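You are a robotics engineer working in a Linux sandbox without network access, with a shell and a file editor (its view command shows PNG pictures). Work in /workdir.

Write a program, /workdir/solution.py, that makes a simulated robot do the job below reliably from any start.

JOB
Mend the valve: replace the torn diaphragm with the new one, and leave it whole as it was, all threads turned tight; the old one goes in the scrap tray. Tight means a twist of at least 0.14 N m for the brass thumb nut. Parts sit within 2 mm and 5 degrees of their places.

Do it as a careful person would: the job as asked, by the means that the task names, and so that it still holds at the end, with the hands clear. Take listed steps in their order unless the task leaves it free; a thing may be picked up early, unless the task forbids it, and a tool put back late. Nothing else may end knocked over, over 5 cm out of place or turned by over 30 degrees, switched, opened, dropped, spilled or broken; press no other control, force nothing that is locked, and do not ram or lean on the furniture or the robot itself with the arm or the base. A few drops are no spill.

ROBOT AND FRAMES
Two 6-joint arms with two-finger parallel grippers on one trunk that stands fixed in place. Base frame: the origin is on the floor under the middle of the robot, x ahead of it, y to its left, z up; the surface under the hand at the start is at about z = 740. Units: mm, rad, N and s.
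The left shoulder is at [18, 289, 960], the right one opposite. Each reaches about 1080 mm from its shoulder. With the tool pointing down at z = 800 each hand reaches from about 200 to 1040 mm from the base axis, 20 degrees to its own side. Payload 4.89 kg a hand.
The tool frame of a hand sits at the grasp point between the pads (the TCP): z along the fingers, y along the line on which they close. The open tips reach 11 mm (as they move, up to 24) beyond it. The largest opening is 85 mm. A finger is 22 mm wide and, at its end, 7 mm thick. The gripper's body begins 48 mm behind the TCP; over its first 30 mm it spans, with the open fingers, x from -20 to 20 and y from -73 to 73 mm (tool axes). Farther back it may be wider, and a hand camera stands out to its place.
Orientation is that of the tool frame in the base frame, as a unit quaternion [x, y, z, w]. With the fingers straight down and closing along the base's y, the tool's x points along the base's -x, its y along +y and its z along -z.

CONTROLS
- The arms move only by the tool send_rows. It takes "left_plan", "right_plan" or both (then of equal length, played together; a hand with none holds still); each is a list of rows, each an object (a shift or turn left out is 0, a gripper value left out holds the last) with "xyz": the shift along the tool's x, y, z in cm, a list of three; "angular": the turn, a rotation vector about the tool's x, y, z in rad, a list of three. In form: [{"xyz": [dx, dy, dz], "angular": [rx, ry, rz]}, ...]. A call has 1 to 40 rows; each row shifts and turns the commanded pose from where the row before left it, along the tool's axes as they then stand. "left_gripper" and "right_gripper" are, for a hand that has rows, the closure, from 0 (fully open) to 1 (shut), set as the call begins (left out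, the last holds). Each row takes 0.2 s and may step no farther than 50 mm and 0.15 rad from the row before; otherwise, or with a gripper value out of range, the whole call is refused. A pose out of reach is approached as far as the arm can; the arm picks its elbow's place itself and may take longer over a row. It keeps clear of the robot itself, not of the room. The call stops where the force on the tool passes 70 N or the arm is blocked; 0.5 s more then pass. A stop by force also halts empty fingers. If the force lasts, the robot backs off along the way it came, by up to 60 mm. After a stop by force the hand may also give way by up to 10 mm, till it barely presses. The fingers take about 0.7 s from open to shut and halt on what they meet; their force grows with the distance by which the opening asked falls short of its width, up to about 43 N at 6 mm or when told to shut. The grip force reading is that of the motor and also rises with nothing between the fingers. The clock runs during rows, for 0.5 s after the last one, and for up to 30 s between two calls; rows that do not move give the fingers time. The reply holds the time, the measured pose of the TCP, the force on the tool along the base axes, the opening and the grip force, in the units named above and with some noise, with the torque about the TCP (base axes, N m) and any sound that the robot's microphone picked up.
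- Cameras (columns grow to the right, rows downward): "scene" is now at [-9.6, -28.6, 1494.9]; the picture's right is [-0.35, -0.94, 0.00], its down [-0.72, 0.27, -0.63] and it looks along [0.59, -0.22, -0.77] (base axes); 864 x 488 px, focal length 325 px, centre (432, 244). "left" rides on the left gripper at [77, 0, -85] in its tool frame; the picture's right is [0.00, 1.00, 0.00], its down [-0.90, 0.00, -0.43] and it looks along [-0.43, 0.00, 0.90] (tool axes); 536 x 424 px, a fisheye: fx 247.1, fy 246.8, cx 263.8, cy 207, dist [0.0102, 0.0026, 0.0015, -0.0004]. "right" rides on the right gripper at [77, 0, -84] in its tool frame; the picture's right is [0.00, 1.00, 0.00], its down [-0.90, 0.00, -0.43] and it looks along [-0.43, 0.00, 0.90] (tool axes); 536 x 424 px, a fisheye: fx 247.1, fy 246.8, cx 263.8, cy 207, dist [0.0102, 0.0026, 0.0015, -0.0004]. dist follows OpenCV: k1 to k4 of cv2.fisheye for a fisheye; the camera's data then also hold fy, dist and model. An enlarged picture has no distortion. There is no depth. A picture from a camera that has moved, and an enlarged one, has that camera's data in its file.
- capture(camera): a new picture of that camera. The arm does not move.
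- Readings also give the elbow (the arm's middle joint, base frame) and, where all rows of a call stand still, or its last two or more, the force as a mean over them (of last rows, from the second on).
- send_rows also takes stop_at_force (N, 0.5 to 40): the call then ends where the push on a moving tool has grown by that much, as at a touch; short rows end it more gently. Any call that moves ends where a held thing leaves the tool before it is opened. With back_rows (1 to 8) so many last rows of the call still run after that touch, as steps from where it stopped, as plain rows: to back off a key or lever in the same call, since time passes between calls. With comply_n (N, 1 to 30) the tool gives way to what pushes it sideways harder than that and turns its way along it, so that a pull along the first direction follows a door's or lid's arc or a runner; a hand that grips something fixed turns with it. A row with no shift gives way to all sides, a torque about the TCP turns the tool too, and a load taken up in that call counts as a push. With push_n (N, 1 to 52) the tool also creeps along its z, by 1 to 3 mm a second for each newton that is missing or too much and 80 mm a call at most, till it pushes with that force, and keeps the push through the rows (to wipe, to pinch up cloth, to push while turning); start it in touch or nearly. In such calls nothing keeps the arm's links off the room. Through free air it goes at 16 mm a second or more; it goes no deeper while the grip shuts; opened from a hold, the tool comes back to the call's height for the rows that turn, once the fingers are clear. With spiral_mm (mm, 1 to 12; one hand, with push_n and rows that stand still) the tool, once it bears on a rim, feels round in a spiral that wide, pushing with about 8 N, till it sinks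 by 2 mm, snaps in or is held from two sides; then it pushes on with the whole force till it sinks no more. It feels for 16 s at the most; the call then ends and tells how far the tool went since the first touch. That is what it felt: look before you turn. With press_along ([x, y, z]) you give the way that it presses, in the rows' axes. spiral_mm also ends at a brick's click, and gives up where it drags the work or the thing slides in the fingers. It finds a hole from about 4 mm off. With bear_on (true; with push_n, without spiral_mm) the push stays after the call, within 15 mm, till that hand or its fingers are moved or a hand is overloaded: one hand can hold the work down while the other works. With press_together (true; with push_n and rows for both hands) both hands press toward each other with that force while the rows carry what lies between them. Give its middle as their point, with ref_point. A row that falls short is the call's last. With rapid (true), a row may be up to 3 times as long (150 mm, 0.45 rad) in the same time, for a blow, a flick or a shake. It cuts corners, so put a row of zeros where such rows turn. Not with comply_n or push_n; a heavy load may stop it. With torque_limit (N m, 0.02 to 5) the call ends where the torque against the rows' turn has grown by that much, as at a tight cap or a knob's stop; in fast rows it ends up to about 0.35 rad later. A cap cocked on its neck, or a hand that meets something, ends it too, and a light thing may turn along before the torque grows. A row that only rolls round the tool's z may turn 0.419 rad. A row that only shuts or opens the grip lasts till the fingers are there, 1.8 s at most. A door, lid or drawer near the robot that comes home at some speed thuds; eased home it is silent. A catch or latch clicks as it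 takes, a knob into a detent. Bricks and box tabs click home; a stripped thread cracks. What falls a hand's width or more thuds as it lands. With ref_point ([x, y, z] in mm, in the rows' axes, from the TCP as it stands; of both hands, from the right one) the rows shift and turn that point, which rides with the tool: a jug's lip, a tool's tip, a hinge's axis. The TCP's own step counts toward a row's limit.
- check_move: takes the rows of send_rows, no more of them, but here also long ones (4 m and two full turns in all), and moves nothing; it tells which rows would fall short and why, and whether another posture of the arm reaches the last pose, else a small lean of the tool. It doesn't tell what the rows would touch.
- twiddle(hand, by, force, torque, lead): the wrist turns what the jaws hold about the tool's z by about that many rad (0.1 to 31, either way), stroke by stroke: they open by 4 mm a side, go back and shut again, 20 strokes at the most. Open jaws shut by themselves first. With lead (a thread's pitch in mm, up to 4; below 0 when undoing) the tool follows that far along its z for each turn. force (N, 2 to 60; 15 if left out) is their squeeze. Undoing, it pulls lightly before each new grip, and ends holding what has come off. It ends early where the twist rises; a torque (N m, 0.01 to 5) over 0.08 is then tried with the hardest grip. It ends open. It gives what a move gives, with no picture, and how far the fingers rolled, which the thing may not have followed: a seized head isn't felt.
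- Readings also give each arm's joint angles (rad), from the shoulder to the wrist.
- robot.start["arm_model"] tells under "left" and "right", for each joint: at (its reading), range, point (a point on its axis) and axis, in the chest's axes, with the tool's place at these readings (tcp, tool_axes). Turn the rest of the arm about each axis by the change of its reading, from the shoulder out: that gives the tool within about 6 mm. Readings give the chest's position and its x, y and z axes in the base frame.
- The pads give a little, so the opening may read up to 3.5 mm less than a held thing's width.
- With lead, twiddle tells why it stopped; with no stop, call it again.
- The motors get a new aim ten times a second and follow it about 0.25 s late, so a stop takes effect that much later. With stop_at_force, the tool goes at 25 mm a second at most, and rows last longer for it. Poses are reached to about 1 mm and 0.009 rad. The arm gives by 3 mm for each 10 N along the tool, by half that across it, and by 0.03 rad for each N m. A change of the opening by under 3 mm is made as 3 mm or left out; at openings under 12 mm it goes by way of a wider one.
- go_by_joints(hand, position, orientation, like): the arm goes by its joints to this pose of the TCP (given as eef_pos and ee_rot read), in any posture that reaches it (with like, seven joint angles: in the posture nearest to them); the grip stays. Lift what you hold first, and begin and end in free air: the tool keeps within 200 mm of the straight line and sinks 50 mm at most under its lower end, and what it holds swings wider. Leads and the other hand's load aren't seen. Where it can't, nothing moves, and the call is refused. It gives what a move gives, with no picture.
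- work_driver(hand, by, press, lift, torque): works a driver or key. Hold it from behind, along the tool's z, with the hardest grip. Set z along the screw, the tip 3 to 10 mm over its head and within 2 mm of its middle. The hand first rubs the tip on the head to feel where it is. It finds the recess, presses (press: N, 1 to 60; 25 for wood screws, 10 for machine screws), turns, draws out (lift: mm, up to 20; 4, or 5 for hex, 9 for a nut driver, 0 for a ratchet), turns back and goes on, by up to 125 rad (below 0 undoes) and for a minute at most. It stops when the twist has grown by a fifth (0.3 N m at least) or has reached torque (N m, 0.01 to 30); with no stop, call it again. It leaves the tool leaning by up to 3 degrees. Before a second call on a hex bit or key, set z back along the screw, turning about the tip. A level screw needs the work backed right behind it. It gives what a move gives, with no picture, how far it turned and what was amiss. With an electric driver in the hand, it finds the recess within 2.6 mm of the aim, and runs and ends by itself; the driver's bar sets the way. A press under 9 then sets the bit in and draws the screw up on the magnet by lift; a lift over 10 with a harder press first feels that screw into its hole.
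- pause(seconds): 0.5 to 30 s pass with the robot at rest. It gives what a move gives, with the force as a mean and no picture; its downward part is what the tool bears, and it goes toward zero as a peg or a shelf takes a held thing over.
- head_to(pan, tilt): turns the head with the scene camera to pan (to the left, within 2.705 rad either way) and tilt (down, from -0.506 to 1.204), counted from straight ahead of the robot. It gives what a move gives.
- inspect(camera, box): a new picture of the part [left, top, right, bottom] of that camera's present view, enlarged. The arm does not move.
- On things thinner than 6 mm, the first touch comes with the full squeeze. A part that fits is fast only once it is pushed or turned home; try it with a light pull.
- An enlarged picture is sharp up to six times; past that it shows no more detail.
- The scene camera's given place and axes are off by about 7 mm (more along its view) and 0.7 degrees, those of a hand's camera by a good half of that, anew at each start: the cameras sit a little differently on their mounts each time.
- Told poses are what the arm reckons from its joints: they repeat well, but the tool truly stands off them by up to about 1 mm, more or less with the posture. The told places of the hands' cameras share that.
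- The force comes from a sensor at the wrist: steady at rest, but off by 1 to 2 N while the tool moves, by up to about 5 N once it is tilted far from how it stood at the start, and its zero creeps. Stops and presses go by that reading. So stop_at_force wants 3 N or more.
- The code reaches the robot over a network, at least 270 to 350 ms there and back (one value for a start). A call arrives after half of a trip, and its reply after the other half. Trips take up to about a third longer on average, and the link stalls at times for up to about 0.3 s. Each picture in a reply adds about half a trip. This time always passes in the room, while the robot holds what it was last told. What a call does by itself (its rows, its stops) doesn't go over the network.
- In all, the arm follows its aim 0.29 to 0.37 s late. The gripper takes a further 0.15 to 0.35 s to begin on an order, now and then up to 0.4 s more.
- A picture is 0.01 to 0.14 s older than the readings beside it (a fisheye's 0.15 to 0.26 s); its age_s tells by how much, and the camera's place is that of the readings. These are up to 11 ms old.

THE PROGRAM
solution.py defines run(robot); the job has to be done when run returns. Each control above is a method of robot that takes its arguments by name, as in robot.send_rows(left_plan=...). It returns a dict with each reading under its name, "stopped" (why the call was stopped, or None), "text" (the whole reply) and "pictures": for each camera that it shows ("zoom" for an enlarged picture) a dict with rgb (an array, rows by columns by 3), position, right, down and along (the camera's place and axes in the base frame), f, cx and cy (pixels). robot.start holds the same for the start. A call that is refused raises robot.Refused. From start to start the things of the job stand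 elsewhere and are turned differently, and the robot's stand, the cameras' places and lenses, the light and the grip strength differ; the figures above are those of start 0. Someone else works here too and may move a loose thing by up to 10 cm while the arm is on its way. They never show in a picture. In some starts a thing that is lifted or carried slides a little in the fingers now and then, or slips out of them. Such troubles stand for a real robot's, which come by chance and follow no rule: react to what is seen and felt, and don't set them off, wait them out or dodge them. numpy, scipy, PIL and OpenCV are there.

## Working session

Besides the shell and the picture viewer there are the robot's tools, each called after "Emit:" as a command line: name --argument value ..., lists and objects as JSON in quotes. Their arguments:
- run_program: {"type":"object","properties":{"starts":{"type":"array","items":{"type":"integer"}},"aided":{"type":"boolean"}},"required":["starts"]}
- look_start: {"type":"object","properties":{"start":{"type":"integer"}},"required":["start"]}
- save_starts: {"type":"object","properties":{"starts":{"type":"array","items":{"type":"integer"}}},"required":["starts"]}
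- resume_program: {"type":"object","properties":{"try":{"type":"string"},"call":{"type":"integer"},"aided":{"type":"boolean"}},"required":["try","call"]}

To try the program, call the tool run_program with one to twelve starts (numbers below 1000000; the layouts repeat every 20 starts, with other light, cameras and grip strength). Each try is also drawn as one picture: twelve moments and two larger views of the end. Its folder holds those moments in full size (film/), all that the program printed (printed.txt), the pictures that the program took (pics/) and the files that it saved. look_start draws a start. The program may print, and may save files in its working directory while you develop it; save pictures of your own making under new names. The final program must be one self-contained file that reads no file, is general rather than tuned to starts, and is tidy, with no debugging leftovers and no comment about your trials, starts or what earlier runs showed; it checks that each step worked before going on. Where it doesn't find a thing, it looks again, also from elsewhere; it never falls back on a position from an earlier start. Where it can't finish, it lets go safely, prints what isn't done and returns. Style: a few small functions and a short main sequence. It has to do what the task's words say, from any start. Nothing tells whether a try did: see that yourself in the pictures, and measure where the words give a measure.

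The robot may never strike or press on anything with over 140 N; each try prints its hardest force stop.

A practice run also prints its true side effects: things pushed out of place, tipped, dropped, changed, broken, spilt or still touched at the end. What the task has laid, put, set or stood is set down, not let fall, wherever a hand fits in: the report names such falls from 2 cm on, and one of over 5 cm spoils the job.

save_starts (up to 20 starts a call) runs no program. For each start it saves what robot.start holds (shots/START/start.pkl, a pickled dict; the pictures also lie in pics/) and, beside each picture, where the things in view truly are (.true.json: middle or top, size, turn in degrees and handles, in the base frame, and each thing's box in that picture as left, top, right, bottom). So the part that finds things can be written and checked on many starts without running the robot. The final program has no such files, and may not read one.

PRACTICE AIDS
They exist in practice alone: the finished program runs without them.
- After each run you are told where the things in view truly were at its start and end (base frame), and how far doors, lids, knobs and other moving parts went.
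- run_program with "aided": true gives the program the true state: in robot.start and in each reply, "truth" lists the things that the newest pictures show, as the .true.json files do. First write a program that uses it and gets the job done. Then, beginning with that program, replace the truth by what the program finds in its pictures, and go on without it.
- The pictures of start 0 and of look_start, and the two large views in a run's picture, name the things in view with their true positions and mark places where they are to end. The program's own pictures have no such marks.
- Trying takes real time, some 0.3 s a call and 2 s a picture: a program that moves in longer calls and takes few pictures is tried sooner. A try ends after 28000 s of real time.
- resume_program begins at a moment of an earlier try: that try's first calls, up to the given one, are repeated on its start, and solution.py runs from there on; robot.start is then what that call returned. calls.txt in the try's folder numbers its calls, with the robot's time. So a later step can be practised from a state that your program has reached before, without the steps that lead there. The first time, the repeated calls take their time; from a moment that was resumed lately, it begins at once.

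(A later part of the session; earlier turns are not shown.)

```bash
cd /workdir && cat src/d_vision.py src/e_arm.py
```

```text
# ---------------------------------------------------------------- pictures

def colour_masks(image):
    """For each colour's name, where the image shows it; brightness counts from the green bench's."""
    r, g, b = image.transpose(2, 0, 1)
    most, least = image.max(axis=2), image.min(axis=2)
    green = (g > 1.06 * r) & (g > 0.99 * b) & (g > 45)
    level = np.median(g[green]) if green.mean() > 0.02 else 150
    masks = {
        "green": green,
        "blue": (b > 1.45 * r) & (b > 1.1 * g),
        "slate": (b > 1.1 * r) & (b > 1.02 * g),
        "brass": (r > 1.35 * b) & (g > 0.5 * r) & (g < 1.08 * r) & (r > 30),
        "red": (r > 1.7 * g) & (r > 40),
        "white": (r > 0.9 * g) & (b > 0.72 * r) & (g > min(1.05 * level, 240)),
        "grey": (most - least < 0.2 * most) & (most > 0.5 * level),
        "dark": (most < 0.75 * level) & (most - least < 0.3 * most + 10),
    }
    return {name: mask.astype(np.float32) for name, mask in masks.items()}


def camera_pose(picture):
    axes = Rotation.from_matrix(np.c_[picture["right"], picture["down"], picture["along"]])
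    return pose_at(picture["position"], axes.as_rotvec())


class View:
    """A picture with its camera's geometry; mount corrects the told pose of the camera."""

    def __init__(self, picture, mount, hand):
        self.picture, self.hand = picture, hand
        self.pose = camera_pose(picture) @ mount
        self.image = cv2.GaussianBlur(picture["rgb"].astype(np.float32), (0, 0), 0.8)
        self.size = np.array(self.image.shape[1::-1])
        self.masks = colour_masks(self.image)

    def project(self, points, camera=None):
        pic = self.picture
        seen = local(self.pose if camera is None else camera, points)
        if "dist" in pic:
            aside = np.hypot(seen[..., 0], seen[..., 1]) + 1e-9
            angle = np.arctan2(aside, seen[..., 2])
            scale = angle * np.polyval([*pic["dist"][::-1], 1], np.minimum(angle, 1.6) ** 2) / aside
        else:
            scale = 1 / np.maximum(seen[..., 2], 1.0)
        return seen[..., :2] * scale[..., None] * [pic["f"], pic.get("fy", pic["f"])] + [pic["cx"], pic["cy"]]

    def shows(self, places, bodies=()):
        pixels = self.project(places)
        shown = np.all((pixels > 4) & (pixels < self.size - 5), axis=-1)
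        shown[shown] = in_sight(self.pose[:3, 3], places[shown], [*bodies, self.hand])
        return shown

    def density(self, place):
        """Pixels to the mm at that place."""
        return np.linalg.norm(self.project(place + self.pose[:3, 0]) - self.project(place))

    def edge_field(self, blur):
        """At each pixel the edge's doubled direction as a complex number, of length 1 if it is clear."""
        image = cv2.GaussianBlur(np.sqrt(self.image + 20), (0, 0), blur)
        down, right = np.gradient(image, axis=(0, 1))
        slope = (right + 1j * down) * blur
        return (slope ** 2).sum(axis=2) / ((np.abs(slope) ** 2).sum(axis=2) + 0.1)


def sample(image, pixels):
    flat = pixels.reshape(-1, 2).astype(np.float32)
    padded = np.resize(flat, (-(-len(flat) // 1024), 1024, 2))
    values = cv2.remap(image, padded, None, cv2.INTER_LINEAR, borderMode=cv2.BORDER_CONSTANT)
    return values.reshape(-1, *image.shape[2:])[:len(flat)].reshape(*pixels.shape[:-1], *image.shape[2:])


def seen_edges(view, shape, pose, others, stride=1):
    """The shape's edge points that the view shows, their pixels and the normals there."""
    points, ways = (found[::stride] for found in shape.edges(local(pose, view.pose[:3, 3])))
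    shown = view.shows(carried(pose, points), [(shape, pose), *others])
    points, ways = points[shown], ways[shown]
    pixels = view.project(carried(pose, points))
    along = view.project(carried(pose, points + 0.1 * ways)) - pixels
    along /= np.linalg.norm(along, axis=1, keepdims=True) + 1e-9
    return points, pixels, along[:, ::-1] * [1, -1]


def colour_match(view, shape, pose, others, offsets=np.zeros((1, 3))):
    """For each offset of the shape, the share of its visible skin that has its colour."""
    points, colours = shape.skin()
    places = carried(pose, points)
    shown = view.shows(places, [(shape, pose), *others])
    total = np.zeros(len(offsets))
    for colour in set(colours[shown]):
        pixels = view.project(places[shown & (colours == colour)] + offsets[:, None])
        total += sample(view.masks[colour], pixels).sum(axis=1)
    return total / max(shown.sum(), 1)


def search(views, shape, poses, offsets, step, others):
    """Try each pose at each offset; gives each pose at its best offset, the best matches first."""
    place = carried(poses[0], shape.middle)
    fields = [view.edge_field(max(0.8, 0.5 * step * view.density(place))) for view in views]
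    fields = [np.dstack([field.real, field.imag]).astype(np.float32) for field in fields]
    found = []
    for pose in poses:
        score = np.zeros(len(offsets))
        for view, field in zip(views, fields):
            points, _, normals = seen_edges(view, shape, pose, others, stride=2)
            if len(points):
                doubled = np.c_[normals[:, 0] ** 2 - normals[:, 1] ** 2, 2 * normals.prod(axis=1)]
                seen = sample(field, view.project(carried(pose, points) + offsets[:, None]))
                score += np.einsum("ijk,jk->i", seen, doubled) / (len(points) + 5)
            score += 0.7 * colour_match(view, shape, pose, others, offsets)
        found.append((score.max(), shifted(pose, offsets[score.argmax()])))
    return [pose for _, pose in sorted(found, key=lambda pair: -pair[0])]


def find_edges(view, pixels, normals, reach):
    """For each pixel the offset along its normal of the best edge within reach, and its strength."""
    ticks = np.arange(-np.ceil(reach) - 2, np.ceil(reach) + 3)
    along = normals[:, ::-1] * [1, -1]
    line = pixels[:, None] + ticks[:, None] * normals[:, None]
    profile = np.mean([sample(view.image, line + k * along[:, None]) for k in (-3, -1.5, 0, 1.5, 3)], axis=0)
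    slope = np.linalg.norm(np.diff(np.sqrt(profile + 20) * 20, axis=1), axis=2)
    middle = ticks[1:-2] + 0.5
    before, here, after = slope[:, :-2], slope[:, 1:-1], slope[:, 2:]
    worth = np.sqrt(here) * ((here >= before) & (here > after)) * np.exp(-(middle / reach) ** 2)
    best = (np.arange(len(pixels)), worth.argmax(axis=1))
    fine = 0.5 * (before - after)[best] / np.minimum((before - 2 * here + after)[best], -1e-6)
    return middle[best[1]] + np.clip(fine, -0.5, 0.5), here[best] * (worth[best] > 0)


def match_edges(view, shape, pose, others, reach):
    """Pair the shape's edge points with edges of the picture that lie within reach (mm)."""
    points, pixels, normals = seen_edges(view, shape, pose, others)
    if len(points) < 8:
        return points[:0], normals[:0], np.zeros(0), np.zeros(0)
    span = max(2.0, reach * view.density(carried(pose, shape.middle)))
    offset, strength = find_edges(view, pixels, normals, span)
    weight = np.clip(strength / 6 - 0.15, 0, 1) / (0.25 * span)
    return points, normals, np.einsum("ij,ij->i", pixels, normals) + offset, weight


def align(views, shape, pose, others, slack, reach, axes=np.eye(3), mount_slack=(0,) * 6, seen_at=None):
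    """Fit a shape's edges to the pictures, searching within reach (mm) and then ever nearer.

    slack tells how far the pose may be off along and about the axes (0: not at all), and
    mount_slack the same of the camera's mount. seen_at gives a pose for each view where the
    views disagree at first. Returns the pose and the change of the mount.
    """
    spread = np.r_[slack, mount_slack].astype(float)
    cameras = [view.pose for view in views]

    def unpack(values):
        step = np.zeros(12)
        step[spread > 0] = values * spread[spread > 0]
        return nudged(pose, step[:6], axes, shape.middle), pose_at(step[6:9], step[9:])

    def misfit(values, matches, robust):
        now, change = unpack(values)
        rows = [values]
        for view, camera, (points, normals, goal, weight) in zip(views, cameras, matches):
            pixels = view.project(carried(now, points), camera @ change)
            error = weight * (np.einsum("ij,ij->i", pixels, normals) - goal)
            if robust:
                error = np.sign(error) * np.sqrt(np.log1p(error ** 2))
            rows.append(error * np.sqrt(60 / (len(error) + 30)))
        return np.concatenate(rows)

    values, now, change = np.zeros(np.count_nonzero(spread)), pose, np.eye(4)
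    for reach in np.geomspace(reach, min(reach, 0.45), 5):
        matches = [match_edges(view, shape, at, others, reach) for view, at in zip(views, seen_at or [now] * len(views))]
        values = least_squares(misfit, values, args=(matches, not seen_at), max_nfev=12).x
        now, change, seen_at = *unpack(values), None
        for view, camera in zip(views, cameras):
            view.pose = camera @ change
    return now, change


def agreement(views, shape, pose, others):
    """How well the pictures bear out the shape's edges and its colours there, each from 0 to 1."""
    edges, colours = [], []
    for view in views:
        _, pixels, normals = seen_edges(view, shape, pose, others)
        if len(pixels) >= 15:
            near = max(1.3, 0.5 * view.density(carried(pose, shape.middle)))
            offset, strength = find_edges(view, pixels, normals, 1.5 * near)
            edges += list((np.abs(offset) < near) * np.clip(strength / 2.5 - 0.6, 0, 1))
            colours.append(colour_match(view, shape, pose, others)[0])
    return (np.mean(edges), np.mean(colours)) if colours else (0.0, 0.0)


def votes(view, colour, size, places, known):
    """For each place: +1 if the view shows an unexplained patch of that colour and radius, -1 if the bench."""
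    mask = view.masks[colour].copy()
    for shape, pose in [*known, view.hand]:
        for prism, rim in shape.rims:
            if prism.colour == colour or (prism.colour and prism.half_y > 100) or shape is view.hand[0]:
                hull = cv2.convexHull(view.project(carried(pose, rim)).astype(np.int32))
                cv2.fillConvexPoly(mask, hull, 0)
                cv2.polylines(mask, [hull], True, 0, 3)
    size *= view.picture["f"] / (view.pose[2, 3] - BENCH)
    vote = cv2.GaussianBlur(mask - view.masks["green"], (0, 0), 0.1 * size + 0.7) - cv2.GaussianBlur(mask, (0, 0), 2 * size)
    return sample(vote, view.project(places))


# ---------------------------------------------------------------- the arms

DOWN = np.diag([-1.0, 1.0, -1.0, 1.0])
LEANS = np.radians([-35, 55])  # how far a hand near the bench may pitch, camera down and camera up
WRIST_RANGE = 2.98
FULL_OPENING = 85.0


def tool_at(place, yaw, pitch=0.0, roll=0.0):
    """A pose of the tool; without pitch and roll its fingers point straight down."""
    return turned(place, yaw, pitch, roll) @ DOWN


def tip_reach(opening):
    """How far the finger tips reach beyond the TCP."""
    return np.sqrt(57.15 ** 2 - (opening / 2 - 6.2) ** 2) - 33.1


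@lru_cache(None)
def hand_model(opening):
    """The fingers as the camera sees them, points that fill the whole hand, and the room each needs."""
    tip, half = tip_reach(opening), opening / 2
    pads, knuckles = [], []
    for side in (-1, 1):
        pads += [Prism(11, 3.5, 1, tip - 37.5, tip, "dark", 0, side * (half + 3.5)),
                 Prism(7, 3, 1, tip - 37.5, tip - 7, "dark", 0, side * (half + 10))]
        knuckles += [Prism(14, 15, 2, tip - 62, tip - 35, "dark", 0, side * (half + 15))]
    links = [Prism(15, 62 + opening / 8, 2, -58, -40, "dark"), Prism(20, 65 + opening / 10, 2, -95, -58, "dark")]
    body = [disc(78, -205, -95, "dark"), Prism(10, 14, 2, -126, -85, "dark", -45), Prism(33, 17, 2, -125, -86, "dark", 67)]
    points, room = [], []
    for prisms, step, margin in ((pads, 4, 1.0), (knuckles + links, 7, 3.0), (body, 13, 7.0)):
        points.append(np.vstack([filling(prism, step) for prism in prisms]))
        room.append(np.full(len(points[-1]), margin))
    return Shape(*pads, *knuckles, *links), np.vstack(points), np.concatenate(room)


class Arm:
    """One arm with its hand and camera. load is the part that it holds, and hold that part's pose in the tool."""

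    def __init__(self, robot, name):
        self.robot, self.name, self.side = robot, name, 1 if name == "left" else -1
        self.base = np.add(robot.start["chest position"], robot.start["arm_model"][name]["point"][0])
        self.home = tool_at((420, 640 * self.side, 1130), 0)
        self.mount = np.eye(4)
        self.load, self.hold, self.width = None, None, None
        self.note(robot.start)
        self.tool_from_camera = np.linalg.inv(camera_pose(robot.start["pictures"][name])) @ self.pose

    def note(self, reply):
        """Take in a reply's readings, and tell of a part that has left the fingers."""
        self.pose = pose_at(reply[f"{self.name}_eef_pos"], Rotation.from_quat(reply[f"{self.name}_ee_rot"]).as_rotvec())
        self.force = np.array(reply.get(f"{self.name}_mean force", reply[f"{self.name}_contact_force"]))
        self.opening, self.stopped = reply[f"{self.name}_opening"], reply["stopped"]
        if self.load and (self.opening < self.width - 4.5 or "left the tool" in (self.stopped or "")):
            part, self.load = self.load, None
            raise Trouble(f"the {part.name} slipped out of the fingers")

    def heading(self, tool):
        """The way that the arm points when the tool is there; the wrist's range is centred on it."""
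        x, y, _ = carried(tool, (0, 0, -242)) - self.base
        return np.arctan2(y, x) + self.side * np.arcsin(min(1, 133 / np.hypot(x, y)))

    def coordinates(self, tool):
        """Place, yaw, pitch and roll of a tool pose, the yaw as the wrist gets there."""
        yaw, pitch, roll = Rotation.from_matrix((tool @ DOWN)[:3, :3]).as_euler("ZYX")
        heading = self.heading(tool)
        return np.r_[tool[:3, 3], heading + wrapped(yaw - heading), pitch, roll]

    def wrist_angle(self, tool):
        return self.coordinates(tool)[3] - self.heading(tool)

    def joints(self, tool):
        """Places along the wrist and the forearm."""
        heading = self.heading(tool)
        across = np.array([-np.sin(heading), np.cos(heading), 0])
        link = np.cross(across, tool[:3, 2])
        wrist = carried(tool, (0, 0, -242))
        knee = wrist + 100 * link / np.linalg.norm(link)
        end = knee + 133 * self.side * across
        return np.array([end, wrist, knee, end + 0.15 * (self.base - end), end + 0.3 * (self.base - end)])

    def reaches(self, tool):
        span = np.linalg.norm(self.joints(tool)[0] - self.base)
        return 220 < span < 802 and abs(self.wrist_angle(tool)) < WRIST_RANGE - 0.35 * tilt_of(tool @ DOWN)

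    def between(self, start, goal, step, turn):
        """The poses on the way from start to goal, at most that step and turn apart."""
        a, b = self.coordinates(start), self.coordinates(goal)
        count = max(1, np.linalg.norm((b - a)[:3]) / step, np.linalg.norm((b - a)[3:]) / turn)
        return [tool_at(now[:3], *now[3:]) for now in np.linspace(a, b, int(np.ceil(count)) + 1)[1:]]

    def send(self, rows, opening=None, **options):
        if opening is not None:
            options[f"{self.name}_gripper"] = float(np.clip(1 - opening / FULL_OPENING, 0, 1))
        self.note(self.robot.send_rows(**{f"{self.name}_plan": rows}, **options))

    def move(self, *goals, step=40.0, **options):
        """Go through the goals in straight lines. False if the hand met something on the way."""
        poses = [self.pose]
        for goal in goals:
            poses += self.between(poses[-1], goal, step, 0.12)
        steps = [np.linalg.inv(a) @ b for a, b in zip(poses, poses[1:])]
        rows = [{"xyz": (s[:3, 3] / 10).tolist(), "angular": Rotation.from_matrix(s[:3, :3]).as_rotvec().tolist()} for s in steps]
        for first in range(0, len(rows), 40):
            self.send(rows[first:first + 40], **options)
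            if self.stopped:
                return False
        return True

    def settle(self, goal):
        """Take out what a move has left of the way to the goal."""
        for _ in range(4):
            if np.linalg.norm(self.pose[:3, 3] - goal[:3, 3]) < 0.25:
                return
            self.move(goal)

    def jaws(self, opening):
        self.send([{}], opening)

    def let_go(self, opening):
        if self.load:
            self.load.pose, self.load = self.pose @ self.hold, None
        self.jaws(opening)

    def twist(self, angle, lead=THREAD_PITCH, **options):
        """Turn the hand about its own axis, clockwise from above, following the thread."""
        count = int(np.ceil(abs(angle) / 0.41))
        advance = lead * angle / (2 * np.pi)
        self.send([{"xyz": [0, 0, advance / 10 / count], "angular": [0, 0, angle / count]}] * count, **options)

    def view(self, picture):
        self.pose = camera_pose(picture) @ self.tool_from_camera
        return View(picture, self.mount, (hand_model(round(self.opening))[0], self.pose))

    def look(self):
        return self.view(self.robot.capture(camera=self.name)["pictures"][self.name])

    def look_at(self, place, radius):
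        """An enlarged picture of the ball round that place."""
        whole = self.look()
        half = int(np.clip(radius * whole.density(place), 45, 200))
        column, row = np.clip(whole.project(place), half, whole.size - half).astype(int).tolist()
        box = [column - half, row - half, column + half, row + half]
        return self.view(self.robot.inspect(camera=self.name, box=box)["pictures"]["zoom"])
```

```bash
cd /workdir && cat src/f_cell.py
```

```text
# ---------------------------------------------------------------- getting about

class Cell:
    """The two arms and what is known of the bench."""

    def __init__(self, robot):
        self.arms = [Arm(robot, "left"), Arm(robot, "right")]
        self.kit = Kit()


def is_free(kit, arm, tool, opening, *but, margin=0.0):
    """Whether the arm reaches that pose and touches neither the bench nor a known thing there."""
    if not arm.reaches(tool):
        return False
    _, points, needed = hand_model(round(opening))
    places = np.vstack([carried(tool, points), arm.joints(tool)])
    needed = np.r_[needed, np.full(5, 60.0)] + margin
    return np.all(places[:, 2] - BENCH > needed) and np.all(kit.room(places, *but) > needed)


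def load_is_free(kit, arm, tool, margin):
    if not arm.load:
        return True
    places = carried(tool @ arm.hold, arm.load.shape.hull)
    return places[:, 2].min() > BENCH + margin and kit.room(places).min() > margin


def at_least(tool, height):
    return shifted(tool, max(0.0, height - tool[2, 3]) * UP)


def travel(cell, arm, goal, opening=None):
    """Go to the goal by the lowest way that is clear, with the other arm out of the way."""
    for other in cell.arms:
        if other is not arm and gap(other.pose[:3, 3], other.home[:3, 3]) > 20:
            if not other.move(at_least(other.pose, 1000), other.home):
                raise Trouble(f"the {other.name} arm met something")
    widest = max(arm.opening, opening or 0)
    for height in np.arange(min(arm.pose[2, 3], goal[2, 3]), 1150, 12):
        rise, fall = at_least(arm.pose, height), at_least(goal, height)
        way = [rise] + arm.between(rise, fall, 12, 0.15)
        if all(is_free(cell.kit, arm, tool, widest, margin=4) and load_is_free(cell.kit, arm, tool, 5) for tool in way):
            break
    else:
        rise, fall = at_least(arm.pose, 1000), at_least(goal, 1000)
    if not arm.move(rise, fall, goal, step=20 if arm.load else 40, opening=opening):
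        raise Trouble(f"the {arm.name} arm met something")
    if np.linalg.norm(arm.pose[:3, 3] - goal[:3, 3]) > 5:
        raise Trouble(f"the {arm.name} arm fell short")


def viewpoint(cell, arm, place, wrist, pitch=0.0, height=55.0):
    """The lowest free pose of the hand over the place or a little short of it; None if there is none."""
    homeward = (arm.base - place) * (1, 1, 0) / gap(arm.base, place)
    for short, more in product(range(0, 130, 20), range(0, 200, 15)):
        tool = tool_at(place + short * homeward, arm.heading(tool_at(place, 0)) + wrist, pitch) @ pose_at((0, 0, -height - more))
        if is_free(cell.kit, arm, tool, FULL_OPENING, margin=12):
            return tool
    return None


# ---------------------------------------------------------------- finding things

STANDING = (3, 3, 0, 0, 0, 0.1)
ANYHOW = (3, 3, 3, 0.15, 0.15, 0.15)


def is_borne_out(edges, colours):
    return edges > 0.5 and colours > 0.45


def calibrate(cell, arm, thing):
    """Find how the camera really sits on the hand, from pictures of one standing thing from all sides."""
    shape, views, seen_at = thing.shape, [], []
    top = carried(thing.pose, (0, 0, shape.hull[:, 2].max()))
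    others = []
    for wrist, pitch, aside in ((0, 0, -25), (0, 0.35, 25), (1.9, 0, 0), (-1.9, 0, 0), (-1.0, -0.25, 0)):
        tool = viewpoint(cell, arm, top + (0, aside, 0), wrist, pitch)
        if tool is None:
            continue
        travel(cell, arm, tool, FULL_OPENING)
        views.append(arm.look_at(top - 15 * UP, min(shape.radius, 45) + 18))
        poses = [spun(thing.pose, angle) for angle in np.radians([-8, -4, 0, 4, 8])]
        best = search(views[-1:], shape, poses, lattice((20, 20, 0), 2), 2, others)[0]
        seen_at.append(align(views[-1:], shape, best, others, (3, 3, 3, 0, 0, 0.05), 2)[0])
    if len(views) >= 3:
        start = turned((*np.mean(seen_at, axis=0)[:2, 3], thing.pose[2, 3]), yaw_of(seen_at[0]))
        pose, change = align(views, shape, start, others, (8, 8, 1, 0, 0, 0.05), 1.2,
                             mount_slack=(5, 5, 5, 0.01, 0.01, 0.01), seen_at=seen_at)
        if is_borne_out(*agreement(views, shape, pose, others)):
            thing.pose, arm.mount = pose, arm.mount @ change
            return
    raise Trouble(f"the {arm.name} camera could not be set up on the {thing.name}")


def lookouts(cell, centre):
    """Wide pictures of the bench from one side after another, first near the centre and then farther off."""
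    ring = [(-50, 0, 0), (0, 130, -1.2), (0, -130, 1.6), (70, 0, -2.6), (-120, 260, -0.6), (-120, -260, 1.0), (-180, 0, 0)]
    arm = cell.arms[0]
    for x, y, wrist in ring:
        place = np.array([centre[0] + x, centre[1] + y, BENCH])
        tool = viewpoint(cell, arm, place, wrist, height=330 if cell.kit.leaflet.pose is None else 220)
        if tool is not None:
            travel(cell, arm, tool, FULL_OPENING)
            yield arm.look()


def likely_places(kit, thing, views, centre, heights, tried):
    """The places that the views favour for the thing, the best first, but for those already tried."""
    plane = lattice((330, 480, 0), 5) + (*centre[:2], BENCH)
    places = np.vstack([plane + height * UP for height in heights])
    size = min(thing.shape.radius, 150)
    score = sum(votes(view, thing.colour, size, places, kit.bodies(thing)) for view in views)
    places, score = places[score > 0.25], score[score > 0.25]
    room = kit.room(places, thing)
    score -= 9 * (room < 2) + 0.02 * np.maximum(np.minimum(room, places[:, 2] - BENCH) - heights[0], 0)
    score -= 0.001 * np.linalg.norm((places - centre)[:, :2], axis=1)
    for _ in range(3):
        for place in tried:
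            score[np.linalg.norm(places - place, axis=1) < max(size, 20)] = 0
        if score.max(initial=0) <= 0.25:
            return
        best = places[score.argmax()]
        near = np.linalg.norm(places - best, axis=1) < thing.shape.radius
        tried.append(np.average(places[near], axis=0, weights=np.maximum(score[near] - 0.5 * score.max(), 0)))
        yield tried[-1]


def recognise_standing(kit, thing, views, place):
    """The pose of a large thing that stands on the bench near the place, if the views bear it out."""
    shape, others = thing.shape, kit.bodies(thing)
    step = 4 if shape.radius < 120 else 10
    poses = [turned((*place[:2], BENCH), yaw) @ thing.stance for yaw in circle(36)]
    fits = [align(views, shape, pose, others, (8, 8, 0, 0, 0, 0.1), 2 * step)[0]
            for pose in search(views, shape, poses, lattice((14 * step, 14 * step, 0), step), step, others)[:4]]
    best = max(fits, key=lambda pose: sum(agreement(views, shape, pose, others)))
    edges, colours = agreement(views, shape, best, others)
    return best if edges > 0.15 and colours > 0.5 else None


def find_standing(cell, things, centre):
    """Find large things that stand on the bench, looking from ever more sides."""
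    views = []
    for view in lookouts(cell, centre):
        views.append(view)
        for thing in things:
            if thing.pose is None and len(views) > 1:
                places = likely_places(cell.kit, thing, views, centre, [thing.stance[2, 3] + 10], [])
                found = (recognise_standing(cell.kit, thing, views, place) for place in places)
                thing.pose = next((pose for pose in found if pose is not None), None)
        if all(thing.pose is not None for thing in things):
            return


def close_looks(cell, arm, place, radius, wrists):
    views = []
    for wrist in wrists:
        tool = viewpoint(cell, arm, place + 0.5 * radius * UP, wrist, height=60)
        if tool is not None:
            travel(cell, arm, tool, FULL_OPENING)
            views.append(arm.look_at(place, radius + 14))
    return views


def orientations(part):
    """Turns that between them come near to every way in which the part may lie."""
    for tilt in np.radians([0, 22, 45, 68, 90, 112, 135, 158, 180]):
        for yaw in circle(max(1, round(18 * np.sin(tilt)))):
            for spin in [0] if part.round else circle(24)[:6]:
                yield spun(turned((0, 0, 0), yaw, tilt), spin)


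def recognise_part(kit, part, views, place):
    """The pose of a part that lies in any way near the place, if the views bear it out."""
    shape, others = part.shape, kit.bodies(part)
    step = shape.radius / 8
    poses = [shifted(pose, place - carried(pose, shape.middle)) for pose in orientations(part)]
    best = search(views, shape, poses, lattice([3 * step] * 3, step), step, others)[:6]
    fits = [align(views, shape, pose, others, ANYHOW, 1.5 * step)[0] for pose in best]

    def merit(pose):
        places = carried(pose, shape.hull)
        air = min(places[:, 2].min() - BENCH, kit.room(places, part).min())
        return sum(agreement(views, shape, pose, others)) - 0.05 * max(abs(air) - 1.5, 0)

    pose = max(fits, key=merit)
    flips = [(0, 0, 0), (np.pi, 0, 0)]
    spins = [0] if part.round else circle(4)
    twins = [spun(nudged(pose, np.r_[0, 0, 0, flip], pose[:3, :3], shape.middle), spin) for flip in flips for spin in spins]
    pose = max((align(views, shape, twin, others, ANYHOW, 1.0)[0] for twin in twins), key=merit)
    return pose if is_borne_out(*agreement(views, shape, pose, others)) else None


def find_part(cell, part):
    """Search the bench and the valve for a part."""
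    kit, views, tried = cell.kit, [], []
    part.pose = None
    for view in lookouts(cell, kit.valve.place):
        views.append(view)
        heights = np.arange(0.6 * part.shape.middle[2] + 3, 160, 8)
        for place in likely_places(kit, part, views, kit.valve.place, heights, tried) if len(views) > 1 else []:
            arm = next((arm for arm in cell.arms if gap(arm.base, place) < 930), cell.arms[0])
            close = close_looks(cell, arm, place, part.shape.radius, (2.1, 0, -2.1))
            part.pose = recognise_part(kit, part, close, place) if len(close) > 1 else None
            if part.pose is not None:
                return
    raise Stuck(f"the {part.name} is nowhere to be seen")


def confirm(kit, part, views):
    """Whether the views show the part about where it is thought to be; its pose is then made exact."""
    shape, others = part.shape, kit.bodies(part)
    poses = [nudged(part.pose, np.r_[0, 0, 0, 0, 0, yaw], np.eye(3), shape.middle) for yaw in ([0] if part.round else [0, -0.1, 0.1])]
    best = search(views, shape, poses, lattice((5, 5, 0), 1), 1, others)[0]
    slack = (2, 2, 0, 0, 0, 0.05) if len(views) == 1 else (2, 2, 2, 0.05, 0.05, 0.05)
    pose = align(views, shape, best, others, slack, 1.0)[0]
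    seen = is_borne_out(*agreement(views, shape, pose, others))
    part.pose = pose if seen else None
    return seen


def check_hold(arm):
    """Measure how the part lies between the fingers now. False if it cannot be made out."""
    shape = arm.load.shape
    views = [arm.look_at(carried(arm.pose @ arm.hold, shape.middle), shape.radius + 8)]
    axes, thought = arm.pose[:3, :3], arm.pose @ arm.hold
    for span, pitches in ((1, [0]), (10, np.radians(np.arange(-40, 41, 5)))):
        poses = [nudged(thought, np.r_[0, 0, 0, 0, pitch, 0], axes, shape.middle) for pitch in pitches]
        best = search(views, shape, poses, lattice((span, 0, span), 1) @ axes.T, 1, [])[0]
        pose = align(views, shape, best, [], (1.5, 0.3, 0.7, 0, 0.03, 0.005), 1.0, axes)[0]
        if is_borne_out(*agreement(views, shape, pose, [])):
            arm.hold = np.linalg.inv(arm.pose) @ pose
            return True
    return False
```

```bash
cd /workdir && cat src/g_handle.py src/h_job.py
```

```text
# ---------------------------------------------------------------- handling parts

PLAY = 12    # how much wider than a part the jaws open
SQUEEZE = 7  # how much narrower than a part they are told to shut
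STROKE = 5.4
TIGHT = 0.32


def backed(tool, distance):
    return tool @ pose_at((0, 0, -distance))


def lean_of(hold):
    """The pitch of the hand at which a part that is held so stands upright."""
    return np.arctan2(hold[0, 2], -hold[2, 2])


def levelled(part):
    """The part's pose without the noise in its tilt, and a round part's with its y axis level."""
    pose, tilt = part.pose, tilt_of(part.pose)
    if tilt < 0.05:
        pose = turned((0, 0, 0), 0 if part.round else yaw_of(pose))
    elif part.round:
        pose = turned((0, 0, 0), np.arctan2(pose[1, 2], pose[0, 2]), tilt)
    return shifted(pose, part.place - carried(pose, part.shape.middle))


def grasps(arm, part):
    """Tool poses that grip the part, those first that let it be stood up with the least leaning."""
    found = []
    for (rank, grip), pitch in product(enumerate(part.grips), np.radians(np.arange(-35, 56, 5))):
        for way in grip.ways:
            x, y, z = part.pose[:3, :3] @ (np.cos(way), np.sin(way), 0)
            if abs(z) > 0.45:
                continue
            tool = turned(carried(part.pose, grip.point), np.arctan2(-x, y), 0, np.arcsin(z)) @ tool_at((0, 0, 0), 0, pitch)
            lean = lean_of(tool.T @ part.pose)
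            cost = (4 * abs(lean - np.clip(lean, *LEANS)) + abs(lean) + 0.7 * abs(pitch) + 3 * abs(z)
                    + 0.05 * abs(arm.wrist_angle(tool)) + 0.5 * rank)
            for depth, aside in product(np.arange(grip.depth, 1.9, -1.5), (0, -5, 5)):
                loss = 0.3 * (grip.depth / depth - 1) + 0.04 * abs(aside)
                found.append((cost + loss, tool @ pose_at((aside, 0, depth - tip_reach(grip.width))), grip.width))
    return [(tool, width) for _, tool, width in sorted(found, key=lambda entry: entry[0])]


def best_grasp(cell, part, arms):
    """The first of the arms that can grip the part, with its tool pose and the part's width there."""
    for arm in arms:
        for tool, width in grasps(arm, part):
            stages = [(0, width + 3)] + [(back, width + PLAY) for back in (0, 12, 25, 40, 55)]
            if all(is_free(cell.kit, arm, backed(tool, back), opening) for back, opening in stages):
                return arm, tool, width
    raise Stuck(f"no hand can get at the {part.name}")


def close_on(arm, part, tool, width, squeeze=SQUEEZE):
    arm.settle(tool)
    arm.jaws(width - squeeze)
    if not width - 4 < arm.opening < width + 3:
        arm.jaws(width + PLAY)
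        part.pose = None
        raise Trouble(f"the fingers missed the {part.name}")


def take(arm, part, tool, width):
    arm.load, arm.hold, arm.width, part.pose = part, np.linalg.inv(tool) @ part.pose, width, None


def lift(kit, arm):
    """Draw the part off the bench, or off the valve and clear of its studs."""
    places = carried(arm.pose @ arm.hold, arm.load.shape.hull)
    goal = backed(arm.pose, 25)
    if gap(places.mean(axis=0), kit.valve.place) < 45 and places[:, 2].min() > BENCH + 50:
        goal = shifted(arm.pose, (kit.valve.pose[2, 3] + STUD_TOP + 8 - places[:, 2].min()) * UP)
    if not arm.move(goal, step=5, stop_at_force=25):
        part = arm.load
        arm.let_go(arm.width + PLAY)
        part.pose = None
        raise Trouble(f"the {part.name} does not come free")


def pick_up(cell, part, arms):
    kit = cell.kit
    part.pose = thought = levelled(part)
    arm, tool, width = best_grasp(cell, part, arms)
    travel(cell, arm, backed(tool, 55), width + PLAY)
    if not confirm(kit, part, [arm.look_at(part.place, part.shape.radius + 12)]):
        raise Trouble(f"the {part.name} is not where it was")
    if part in kit.nuts and is_on_stud(kit, part):
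        unscrew(kit, arm, part)
    else:
        tool = part.pose @ np.linalg.inv(thought) @ tool
        if not arm.move(tool, step=5, stop_at_force=8):
            part.pose = None
            raise Trouble(f"the fingers met something at the {part.name}")
        close_on(arm, part, tool, width)
        take(arm, part, tool, width)
    lift(kit, arm)


def lower(arm, tool, beyond):
    """Go gently down to the pose and a little beyond; how far above it the hand came to bear."""
    if arm.pose[2, 3] - tool[2, 3] < 8 or arm.move(shifted(tool, 6 * UP), step=4, stop_at_force=5):
        arm.move(shifted(tool, -beyond * UP), step=1, stop_at_force=4)
    return arm.pose[2, 3] - tool[2, 3]


def resting_poses(kit, arm, spot):
    """Free tool poses that put the part down at the spot as nearly upright as may be."""
    lean, yaw = lean_of(arm.hold), arm.coordinates(arm.pose)[3]
    hull, middle = carried(arm.hold, arm.load.shape.hull), carried(arm.hold, arm.load.shape.middle)
    for turn in sorted(wrapped(circle(12)), key=abs):
        tool = tool_at((0, 0, 0), yaw + turn, np.clip(lean, *LEANS))
        lowest = carried(tool, np.vstack([hull, hand_model(round(arm.opening))[1]]))[:, 2].min()
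        tool = shifted(tool, spot - np.r_[carried(tool, middle)[:2], lowest])
        stages = [shifted(tool, 3 * UP), shifted(tool, 45 * UP), backed(tool, 55)]
        if all(is_free(kit, arm, stage, arm.width + PLAY) for stage in stages):
            yield tool


def looks_bare(kit, arm, spot, colour):
    """Whether what the camera sees of the place below the held part is all of that colour."""
    view, radius = arm.look(), arm.load.shape.radius + 6
    places = spot + lattice((radius, radius, 0), 3)
    places = places[view.shows(places, [(arm.load.shape, shifted(arm.pose @ arm.hold, -2 * UP))])]
    return len(places) == 0 or sample(view.masks[colour], view.project(places)).mean() > 0.8


def set_down(cell, arm, spots, colour=None):
    """Set the held part down on the first of the spots that will do. False if the arm gets to none."""
    kit, part = cell.kit, arm.load
    for spot in spots:
        tool = next(resting_poses(kit, arm, spot), None)
        if tool is None:
            continue
        travel(cell, arm, shifted(tool, 45 * UP))
        if colour and not looks_bare(kit, arm, spot, colour):
            kit.shunned.append(spot)
            continue
        if check_hold(arm):
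            tool = next(resting_poses(kit, arm, spot), tool)
        if abs(lower(arm, tool, 10)) > 8:
            kit.shunned.append(spot)
            raise Trouble(f"the {part.name} does not come to rest where it should")
        arm.move(shifted(arm.pose, (arm.force[2] > 3) * UP))
        arm.let_go(arm.width + PLAY)
        arm.move(backed(arm.pose, 55))
        if tilt_of(part.pose) > 0.25:
            part.pose = None
        else:
            part.pose = turned((*part.place[:2], spot[2]), yaw_of(part.pose))
            confirm(kit, part, [arm.look_at(part.place, part.shape.radius + 12)])
        return True
    return False


def free_spots(cell, part):
    """Places on the bench that both arms reach, with room for the part and the fingers, nearest first."""
    kit, centre = cell.kit, cell.kit.valve.pose[:3, 3]
    spots = lattice((260, 260, 0), 20) + (*centre[:2], BENCH)
    spots = spots[(kit.room(spots + 5 * UP) > part.shape.radius + 32) & (np.linalg.norm(spots - centre, axis=1) > 120)]
    for spot in sorted(spots, key=lambda spot: gap(spot, centre) + 2 * max(0, spot[0] - centre[0] + 50)):
        if all(gap(spot, other) > 45 for other in kit.shunned) and all(gap(spot, arm.base) < 860 for arm in cell.arms):
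            yield spot


def park(cell, arm):
    if not set_down(cell, arm, free_spots(cell, arm.load), "green"):
        raise Stuck(f"there is no room for the {arm.load.name}")
    return True


def is_parked(kit, part):
    return tilt_of(part.pose) < 0.1 and abs(part.pose[2, 3] - BENCH) < 3


def scrap(cell, arm):
    """Lay the held part in the tray. False if this arm cannot."""
    tray = cell.kit.tray
    if next(resting_poses(cell.kit, arm, carried(tray.pose, TRAY_FLOOR * UP)), None) is None:
        return False
    return set_down(cell, arm, [carried(tray.pose, TRAY_FLOOR * UP)])


def is_scrapped(kit, part):
    return np.all(np.abs(local(kit.tray.pose, part.place)) < (38, 58, 28))


def seat_for(kit, arm):
    """The pose of the held part in its seat, turned so that the hand has room there; None if there is none."""
    part = arm.load
    if abs(lean_of(arm.hold)) > (1.5 if part is kit.piston else 0.2):
        return None
    wrist = STROKE / 2 if part in kit.nuts else arm.wrist_angle(arm.pose)
    seats = [spun(shifted(kit.seat(part), part.rest * UP), spin) for spin in part.spins]
    tools = [seat @ np.linalg.inv(arm.hold) for seat in seats]
    for seat, tool in sorted(zip(seats, tools), key=lambda pair: abs(arm.wrist_angle(pair[1]) - wrist)):
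        if all(is_free(kit, arm, shifted(tool, rise * UP), arm.width + PLAY, margin=-0.5) for rise in (1, 15, 40, 80)):
            return seat
    return None


def insert(arm, seat):
    """Lower the held part into its seat, trying a little to each side where it catches."""
    part, height = arm.load, arm.load.entry
    sidesteps = [np.zeros(3)] + [radius * np.array([np.cos(a), np.sin(a), 0]) for radius in (0.7, 1.4) for a in circle(6)]
    for sidestep in sidesteps:
        if arm.pose[2, 3] > (seat @ np.linalg.inv(arm.hold))[2, 3] + height + 10:
            arm.move(shifted(seat @ np.linalg.inv(arm.hold), (height + 6) * UP), step=5, stop_at_force=6)
        if not check_hold(arm):
            raise Trouble(f"the {part.name} is not as expected in the fingers")
        tool = shifted(seat @ np.linalg.inv(arm.hold), sidestep)
        arm.move(shifted(tool, (height + 3) * UP))
        arm.settle(shifted(tool, (height + 3) * UP))
        if height < 12 or arm.move(shifted(tool, (height - 5) * UP), step=1, stop_at_force=4):
            lower(arm, tool, 3)
        height = arm.pose[2, 3] - tool[2, 3]
        if height < 1.5:
            return
        arm.move(shifted(arm.pose, 4 * UP))
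    raise Trouble(f"the {part.name} does not go into its seat")


def fit(cell, arm):
    """Put the held part in its place in the valve. False if it has to be gripped anew for that."""
    kit, part = cell.kit, arm.load
    seat = seat_for(kit, arm) if arm is cell.arms[0] and check_hold(arm) else None
    if seat is None:
        return False
    hover = shifted(seat, (kit.valve.pose[2, 3] + STUD_TOP + 8 - seat[2, 3]) * UP)
    travel(cell, arm, hover @ np.linalg.inv(arm.hold))
    insert(arm, seat)
    if part in kit.nuts:
        arm.twist(arm.wrist_angle(arm.pose) + STROKE / 2)
    arm.let_go(arm.width + PLAY)
    arm.move(backed(arm.pose, 55))
    inspect_seat(cell, part, seat)
    return True


def inspect_seat(cell, part, seat):
    """Look from two sides how the part lies that should be at that pose."""
    part.pose = seat
    confirm(cell.kit, part, close_looks(cell, cell.arms[0], part.place, part.shape.radius, (0.9, -0.9)))


def is_seated(kit, part, above=0.0):
    seat = kit.seat(part)
    turn = min(abs(wrapped(yaw_of(part.pose) - yaw_of(seat) - spin)) for spin in part.spins)
    return (gap(part.pose[:3, 3], seat[:3, 3]) < 1.8 and -1.8 < part.pose[2, 3] - seat[2, 3] < 1.3 + above
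            and tilt_of(part.pose) < 0.07 + 0.01 * above and (part.round or turn < 0.07))


def is_on_stud(kit, nut):
    return is_seated(kit, nut, above=nut.rest + 0.5)


def back_off(cell):
    for arm in cell.arms:
        if arm.pose[2, 3] < 1000:
            arm.move(shifted(arm.pose, 80 * UP), step=10)


def bring(cell, part, deliver, has_arrived, arms):
    """Get the part from wherever it is to where deliver puts it, whatever goes wrong on the way."""
    troubled = False
    for _ in range(24):
        holder = next((arm for arm in cell.arms if arm.load), None)
        try:
            if troubled:
                back_off(cell)
            if holder:
                if troubled or not deliver(cell, holder):
                    park(cell, holder)
            elif part.pose is None:
                find_part(cell, part)
            elif has_arrived(cell.kit, part):
                return
            else:
                pick_up(cell, part, arms)
            troubled = False
        except Trouble as trouble:
            print(f"Trying again: {trouble}.")
            troubled = True
    raise Stuck(f"the {part.name} does not get to its place")


# ---------------------------------------------------------------- the thumb nuts

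def over_nut(kit, arm, nut, wrist):
    """With open fingers, turn the wrist to that angle and come down round the nut's head."""
    grip = nut.grips[0]
    place = np.r_[kit.seat(nut)[:2, 3], nut.pose[2, 3] + grip.point[2] - grip.depth + tip_reach(grip.width)]
    tool = tool_at(place, arm.heading(tool_at(place, 0)) + wrist)
    if abs(arm.wrist_angle(arm.pose) - wrist) > 0.1:
        arm.twist(arm.wrist_angle(arm.pose) - wrist, lead=0)
    if not arm.move(tool, step=5, stop_at_force=8):
        raise Trouble(f"the fingers met something at the {nut.name}")
    return tool


def turn_nut(kit, arm, nut, way, squeeze, **options):
    """One stroke of the wrist, on (1) or off (-1); the fingers stay shut."""
    tool = over_nut(kit, arm, nut, way * STROKE / 2)
    unloaded = arm.force
    close_on(arm, nut, tool, nut.grips[0].width, squeeze)
    arm.twist(way * STROKE, **options)
    height = nut.pose[2, 3] - kit.seat(nut)[2, 3] - way * THREAD_PITCH * STROKE / (2 * np.pi)
    nut.pose = shifted(kit.seat(nut), np.clip(height, 0, nut.rest) * UP)
    return unloaded


def unscrew(kit, arm, nut):
    """Undo the nut till a light pull shows it free, and keep hold of it."""
    width = nut.grips[0].width
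    for _ in range(12):
        unloaded = turn_nut(kit, arm, nut, -1, SQUEEZE)
        before = arm.pose
        arm.send([{"xyz": [0, 0, -0.15]}] * 2 + [{}] * 3)
        if abs(arm.force[2] - unloaded[2]) < 4 and arm.pose[2, 3] - before[2, 3] > 2:
            return take(arm, nut, before, width)
        arm.jaws(width + PLAY)
    raise Stuck(f"the {nut.name} does not come off")


def go_to_nut(cell, arm, nut):
    travel(cell, arm, tool_at(nut.pose[:3, 3] + 50 * UP, arm.coordinates(arm.pose)[3]), nut.grips[0].width + PLAY)


def run_down(cell, arm, nut):
    """Screw the nut on till it bears on the cover; whether it got there."""
    kit, width = cell.kit, nut.grips[0].width
    go_to_nut(cell, arm, nut)
    for _ in range(11):
        turn_nut(kit, arm, nut, 1, 3, torque_limit=0.15)
        bears = arm.stopped
        arm.jaws(width + PLAY)
        if bears:
            break
    arm.move(backed(arm.pose, 40))
    inspect_seat(cell, nut, nut.pose)
    return nut.pose is not None and is_seated(kit, nut)


def screw_on(cell, nut):
    for _ in range(3):
        bring(cell, nut, fit, is_on_stud, cell.arms)
        try:
            if run_down(cell, cell.arms[0], nut):
                return
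        except Trouble as trouble:
            print(f"Trying again: {trouble}.")
            back_off(cell)
        bring(cell, nut, park, is_parked, cell.arms)
    raise Stuck(f"the {nut.name} does not run down its thread")


def tighten(cell, nut):
    arm = cell.arms[0]
    go_to_nut(cell, arm, nut)
    for _ in range(4):
        arm.settle(over_nut(cell.kit, arm, nut, 1.5))
        arm.note(arm.robot.twiddle(hand=arm.name, by=1.5, force=20, torque=TIGHT, lead=THREAD_PITCH))
        tight = "torque asked for" in (arm.stopped or "")
        arm.jaws(nut.grips[0].width + PLAY)
        if tight:
            arm.move(backed(arm.pose, 40))
            return
    raise Stuck(f"the {nut.name} does not get tight")


# ---------------------------------------------------------------- the job

def survey(cell):
    """Find the valve, set up both cameras on it, and find what stands round it."""
    kit = cell.kit
    whole = kit.whole_valve()
    find_standing(cell, [whole], np.array([680, 50, BENCH]))
    if whole.pose is None:
        raise Stuck("the valve is nowhere to be seen")
    for arm in reversed(cell.arms):
        calibrate(cell, arm, whole)
    kit.valve.pose = whole.pose
    for part in kit.stack:
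        part.pose = kit.seat(part)
    find_standing(cell, [kit.leaflet, kit.tray, kit.rest], kit.valve.place)
    if kit.tray.pose is None:
        raise Stuck("the scrap tray is nowhere to be seen")
    find_part(cell, kit.new)


def take_off(cell, part):
    bring(cell, part, park, is_parked, cell.arms)


def throw_away(cell, part):
    arms = sorted(cell.arms, key=lambda arm: gap(arm.base, cell.kit.tray.place))
    bring(cell, part, scrap, is_scrapped, arms)


def put_in(cell, part):
    bring(cell, part, fit, is_seated, cell.arms)


def check_in(cell, part):
    """See that a part that rode in the cylinder is still there, and fetch it if it is not."""
    cell.kit.riders.clear()
    inspect_seat(cell, part, cell.kit.seat(part))
    put_in(cell, part)


def withdraw(cell):
    """Set down what a hand still holds, and take both hands away from the bench."""
    for arm in cell.arms:
        try:
            if arm.load:
                back_off(cell)
                park(cell, arm)
        except (Trouble, Stuck) as trouble:
            print(f"While letting go: {trouble}.")
        if not arm.load:
            arm.move(at_least(arm.pose, 1000), arm.home)


def run(robot):
    cell = Cell(robot)
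    kit = cell.kit
    plates = [kit.cover, kit.cylinder, kit.guide, kit.pad]
    steps = ([(take_off, part) for part in kit.nuts + plates]
             + [(throw_away, kit.old)]
             + [(put_in, part) for part in (kit.new, kit.pad, kit.guide, kit.cylinder)]
             + [(check_in, kit.sleeve), (put_in, kit.cover)]
             + [(step, nut) for step in (screw_on, tighten) for nut in kit.nuts])
    try:
        survey(cell)
        while steps:
            step, part = steps[0]
            step(cell, part)
            steps.pop(0)
        print("The valve is mended.")
    except (Trouble, Stuck, robot.Refused) as trouble:
        print(f"Stopped: {trouble}.")
        for step, part in steps:
            print(f"Not done: {step.__name__.replace('_', ' ')} the {part.name}.")
    withdraw(cell)
```

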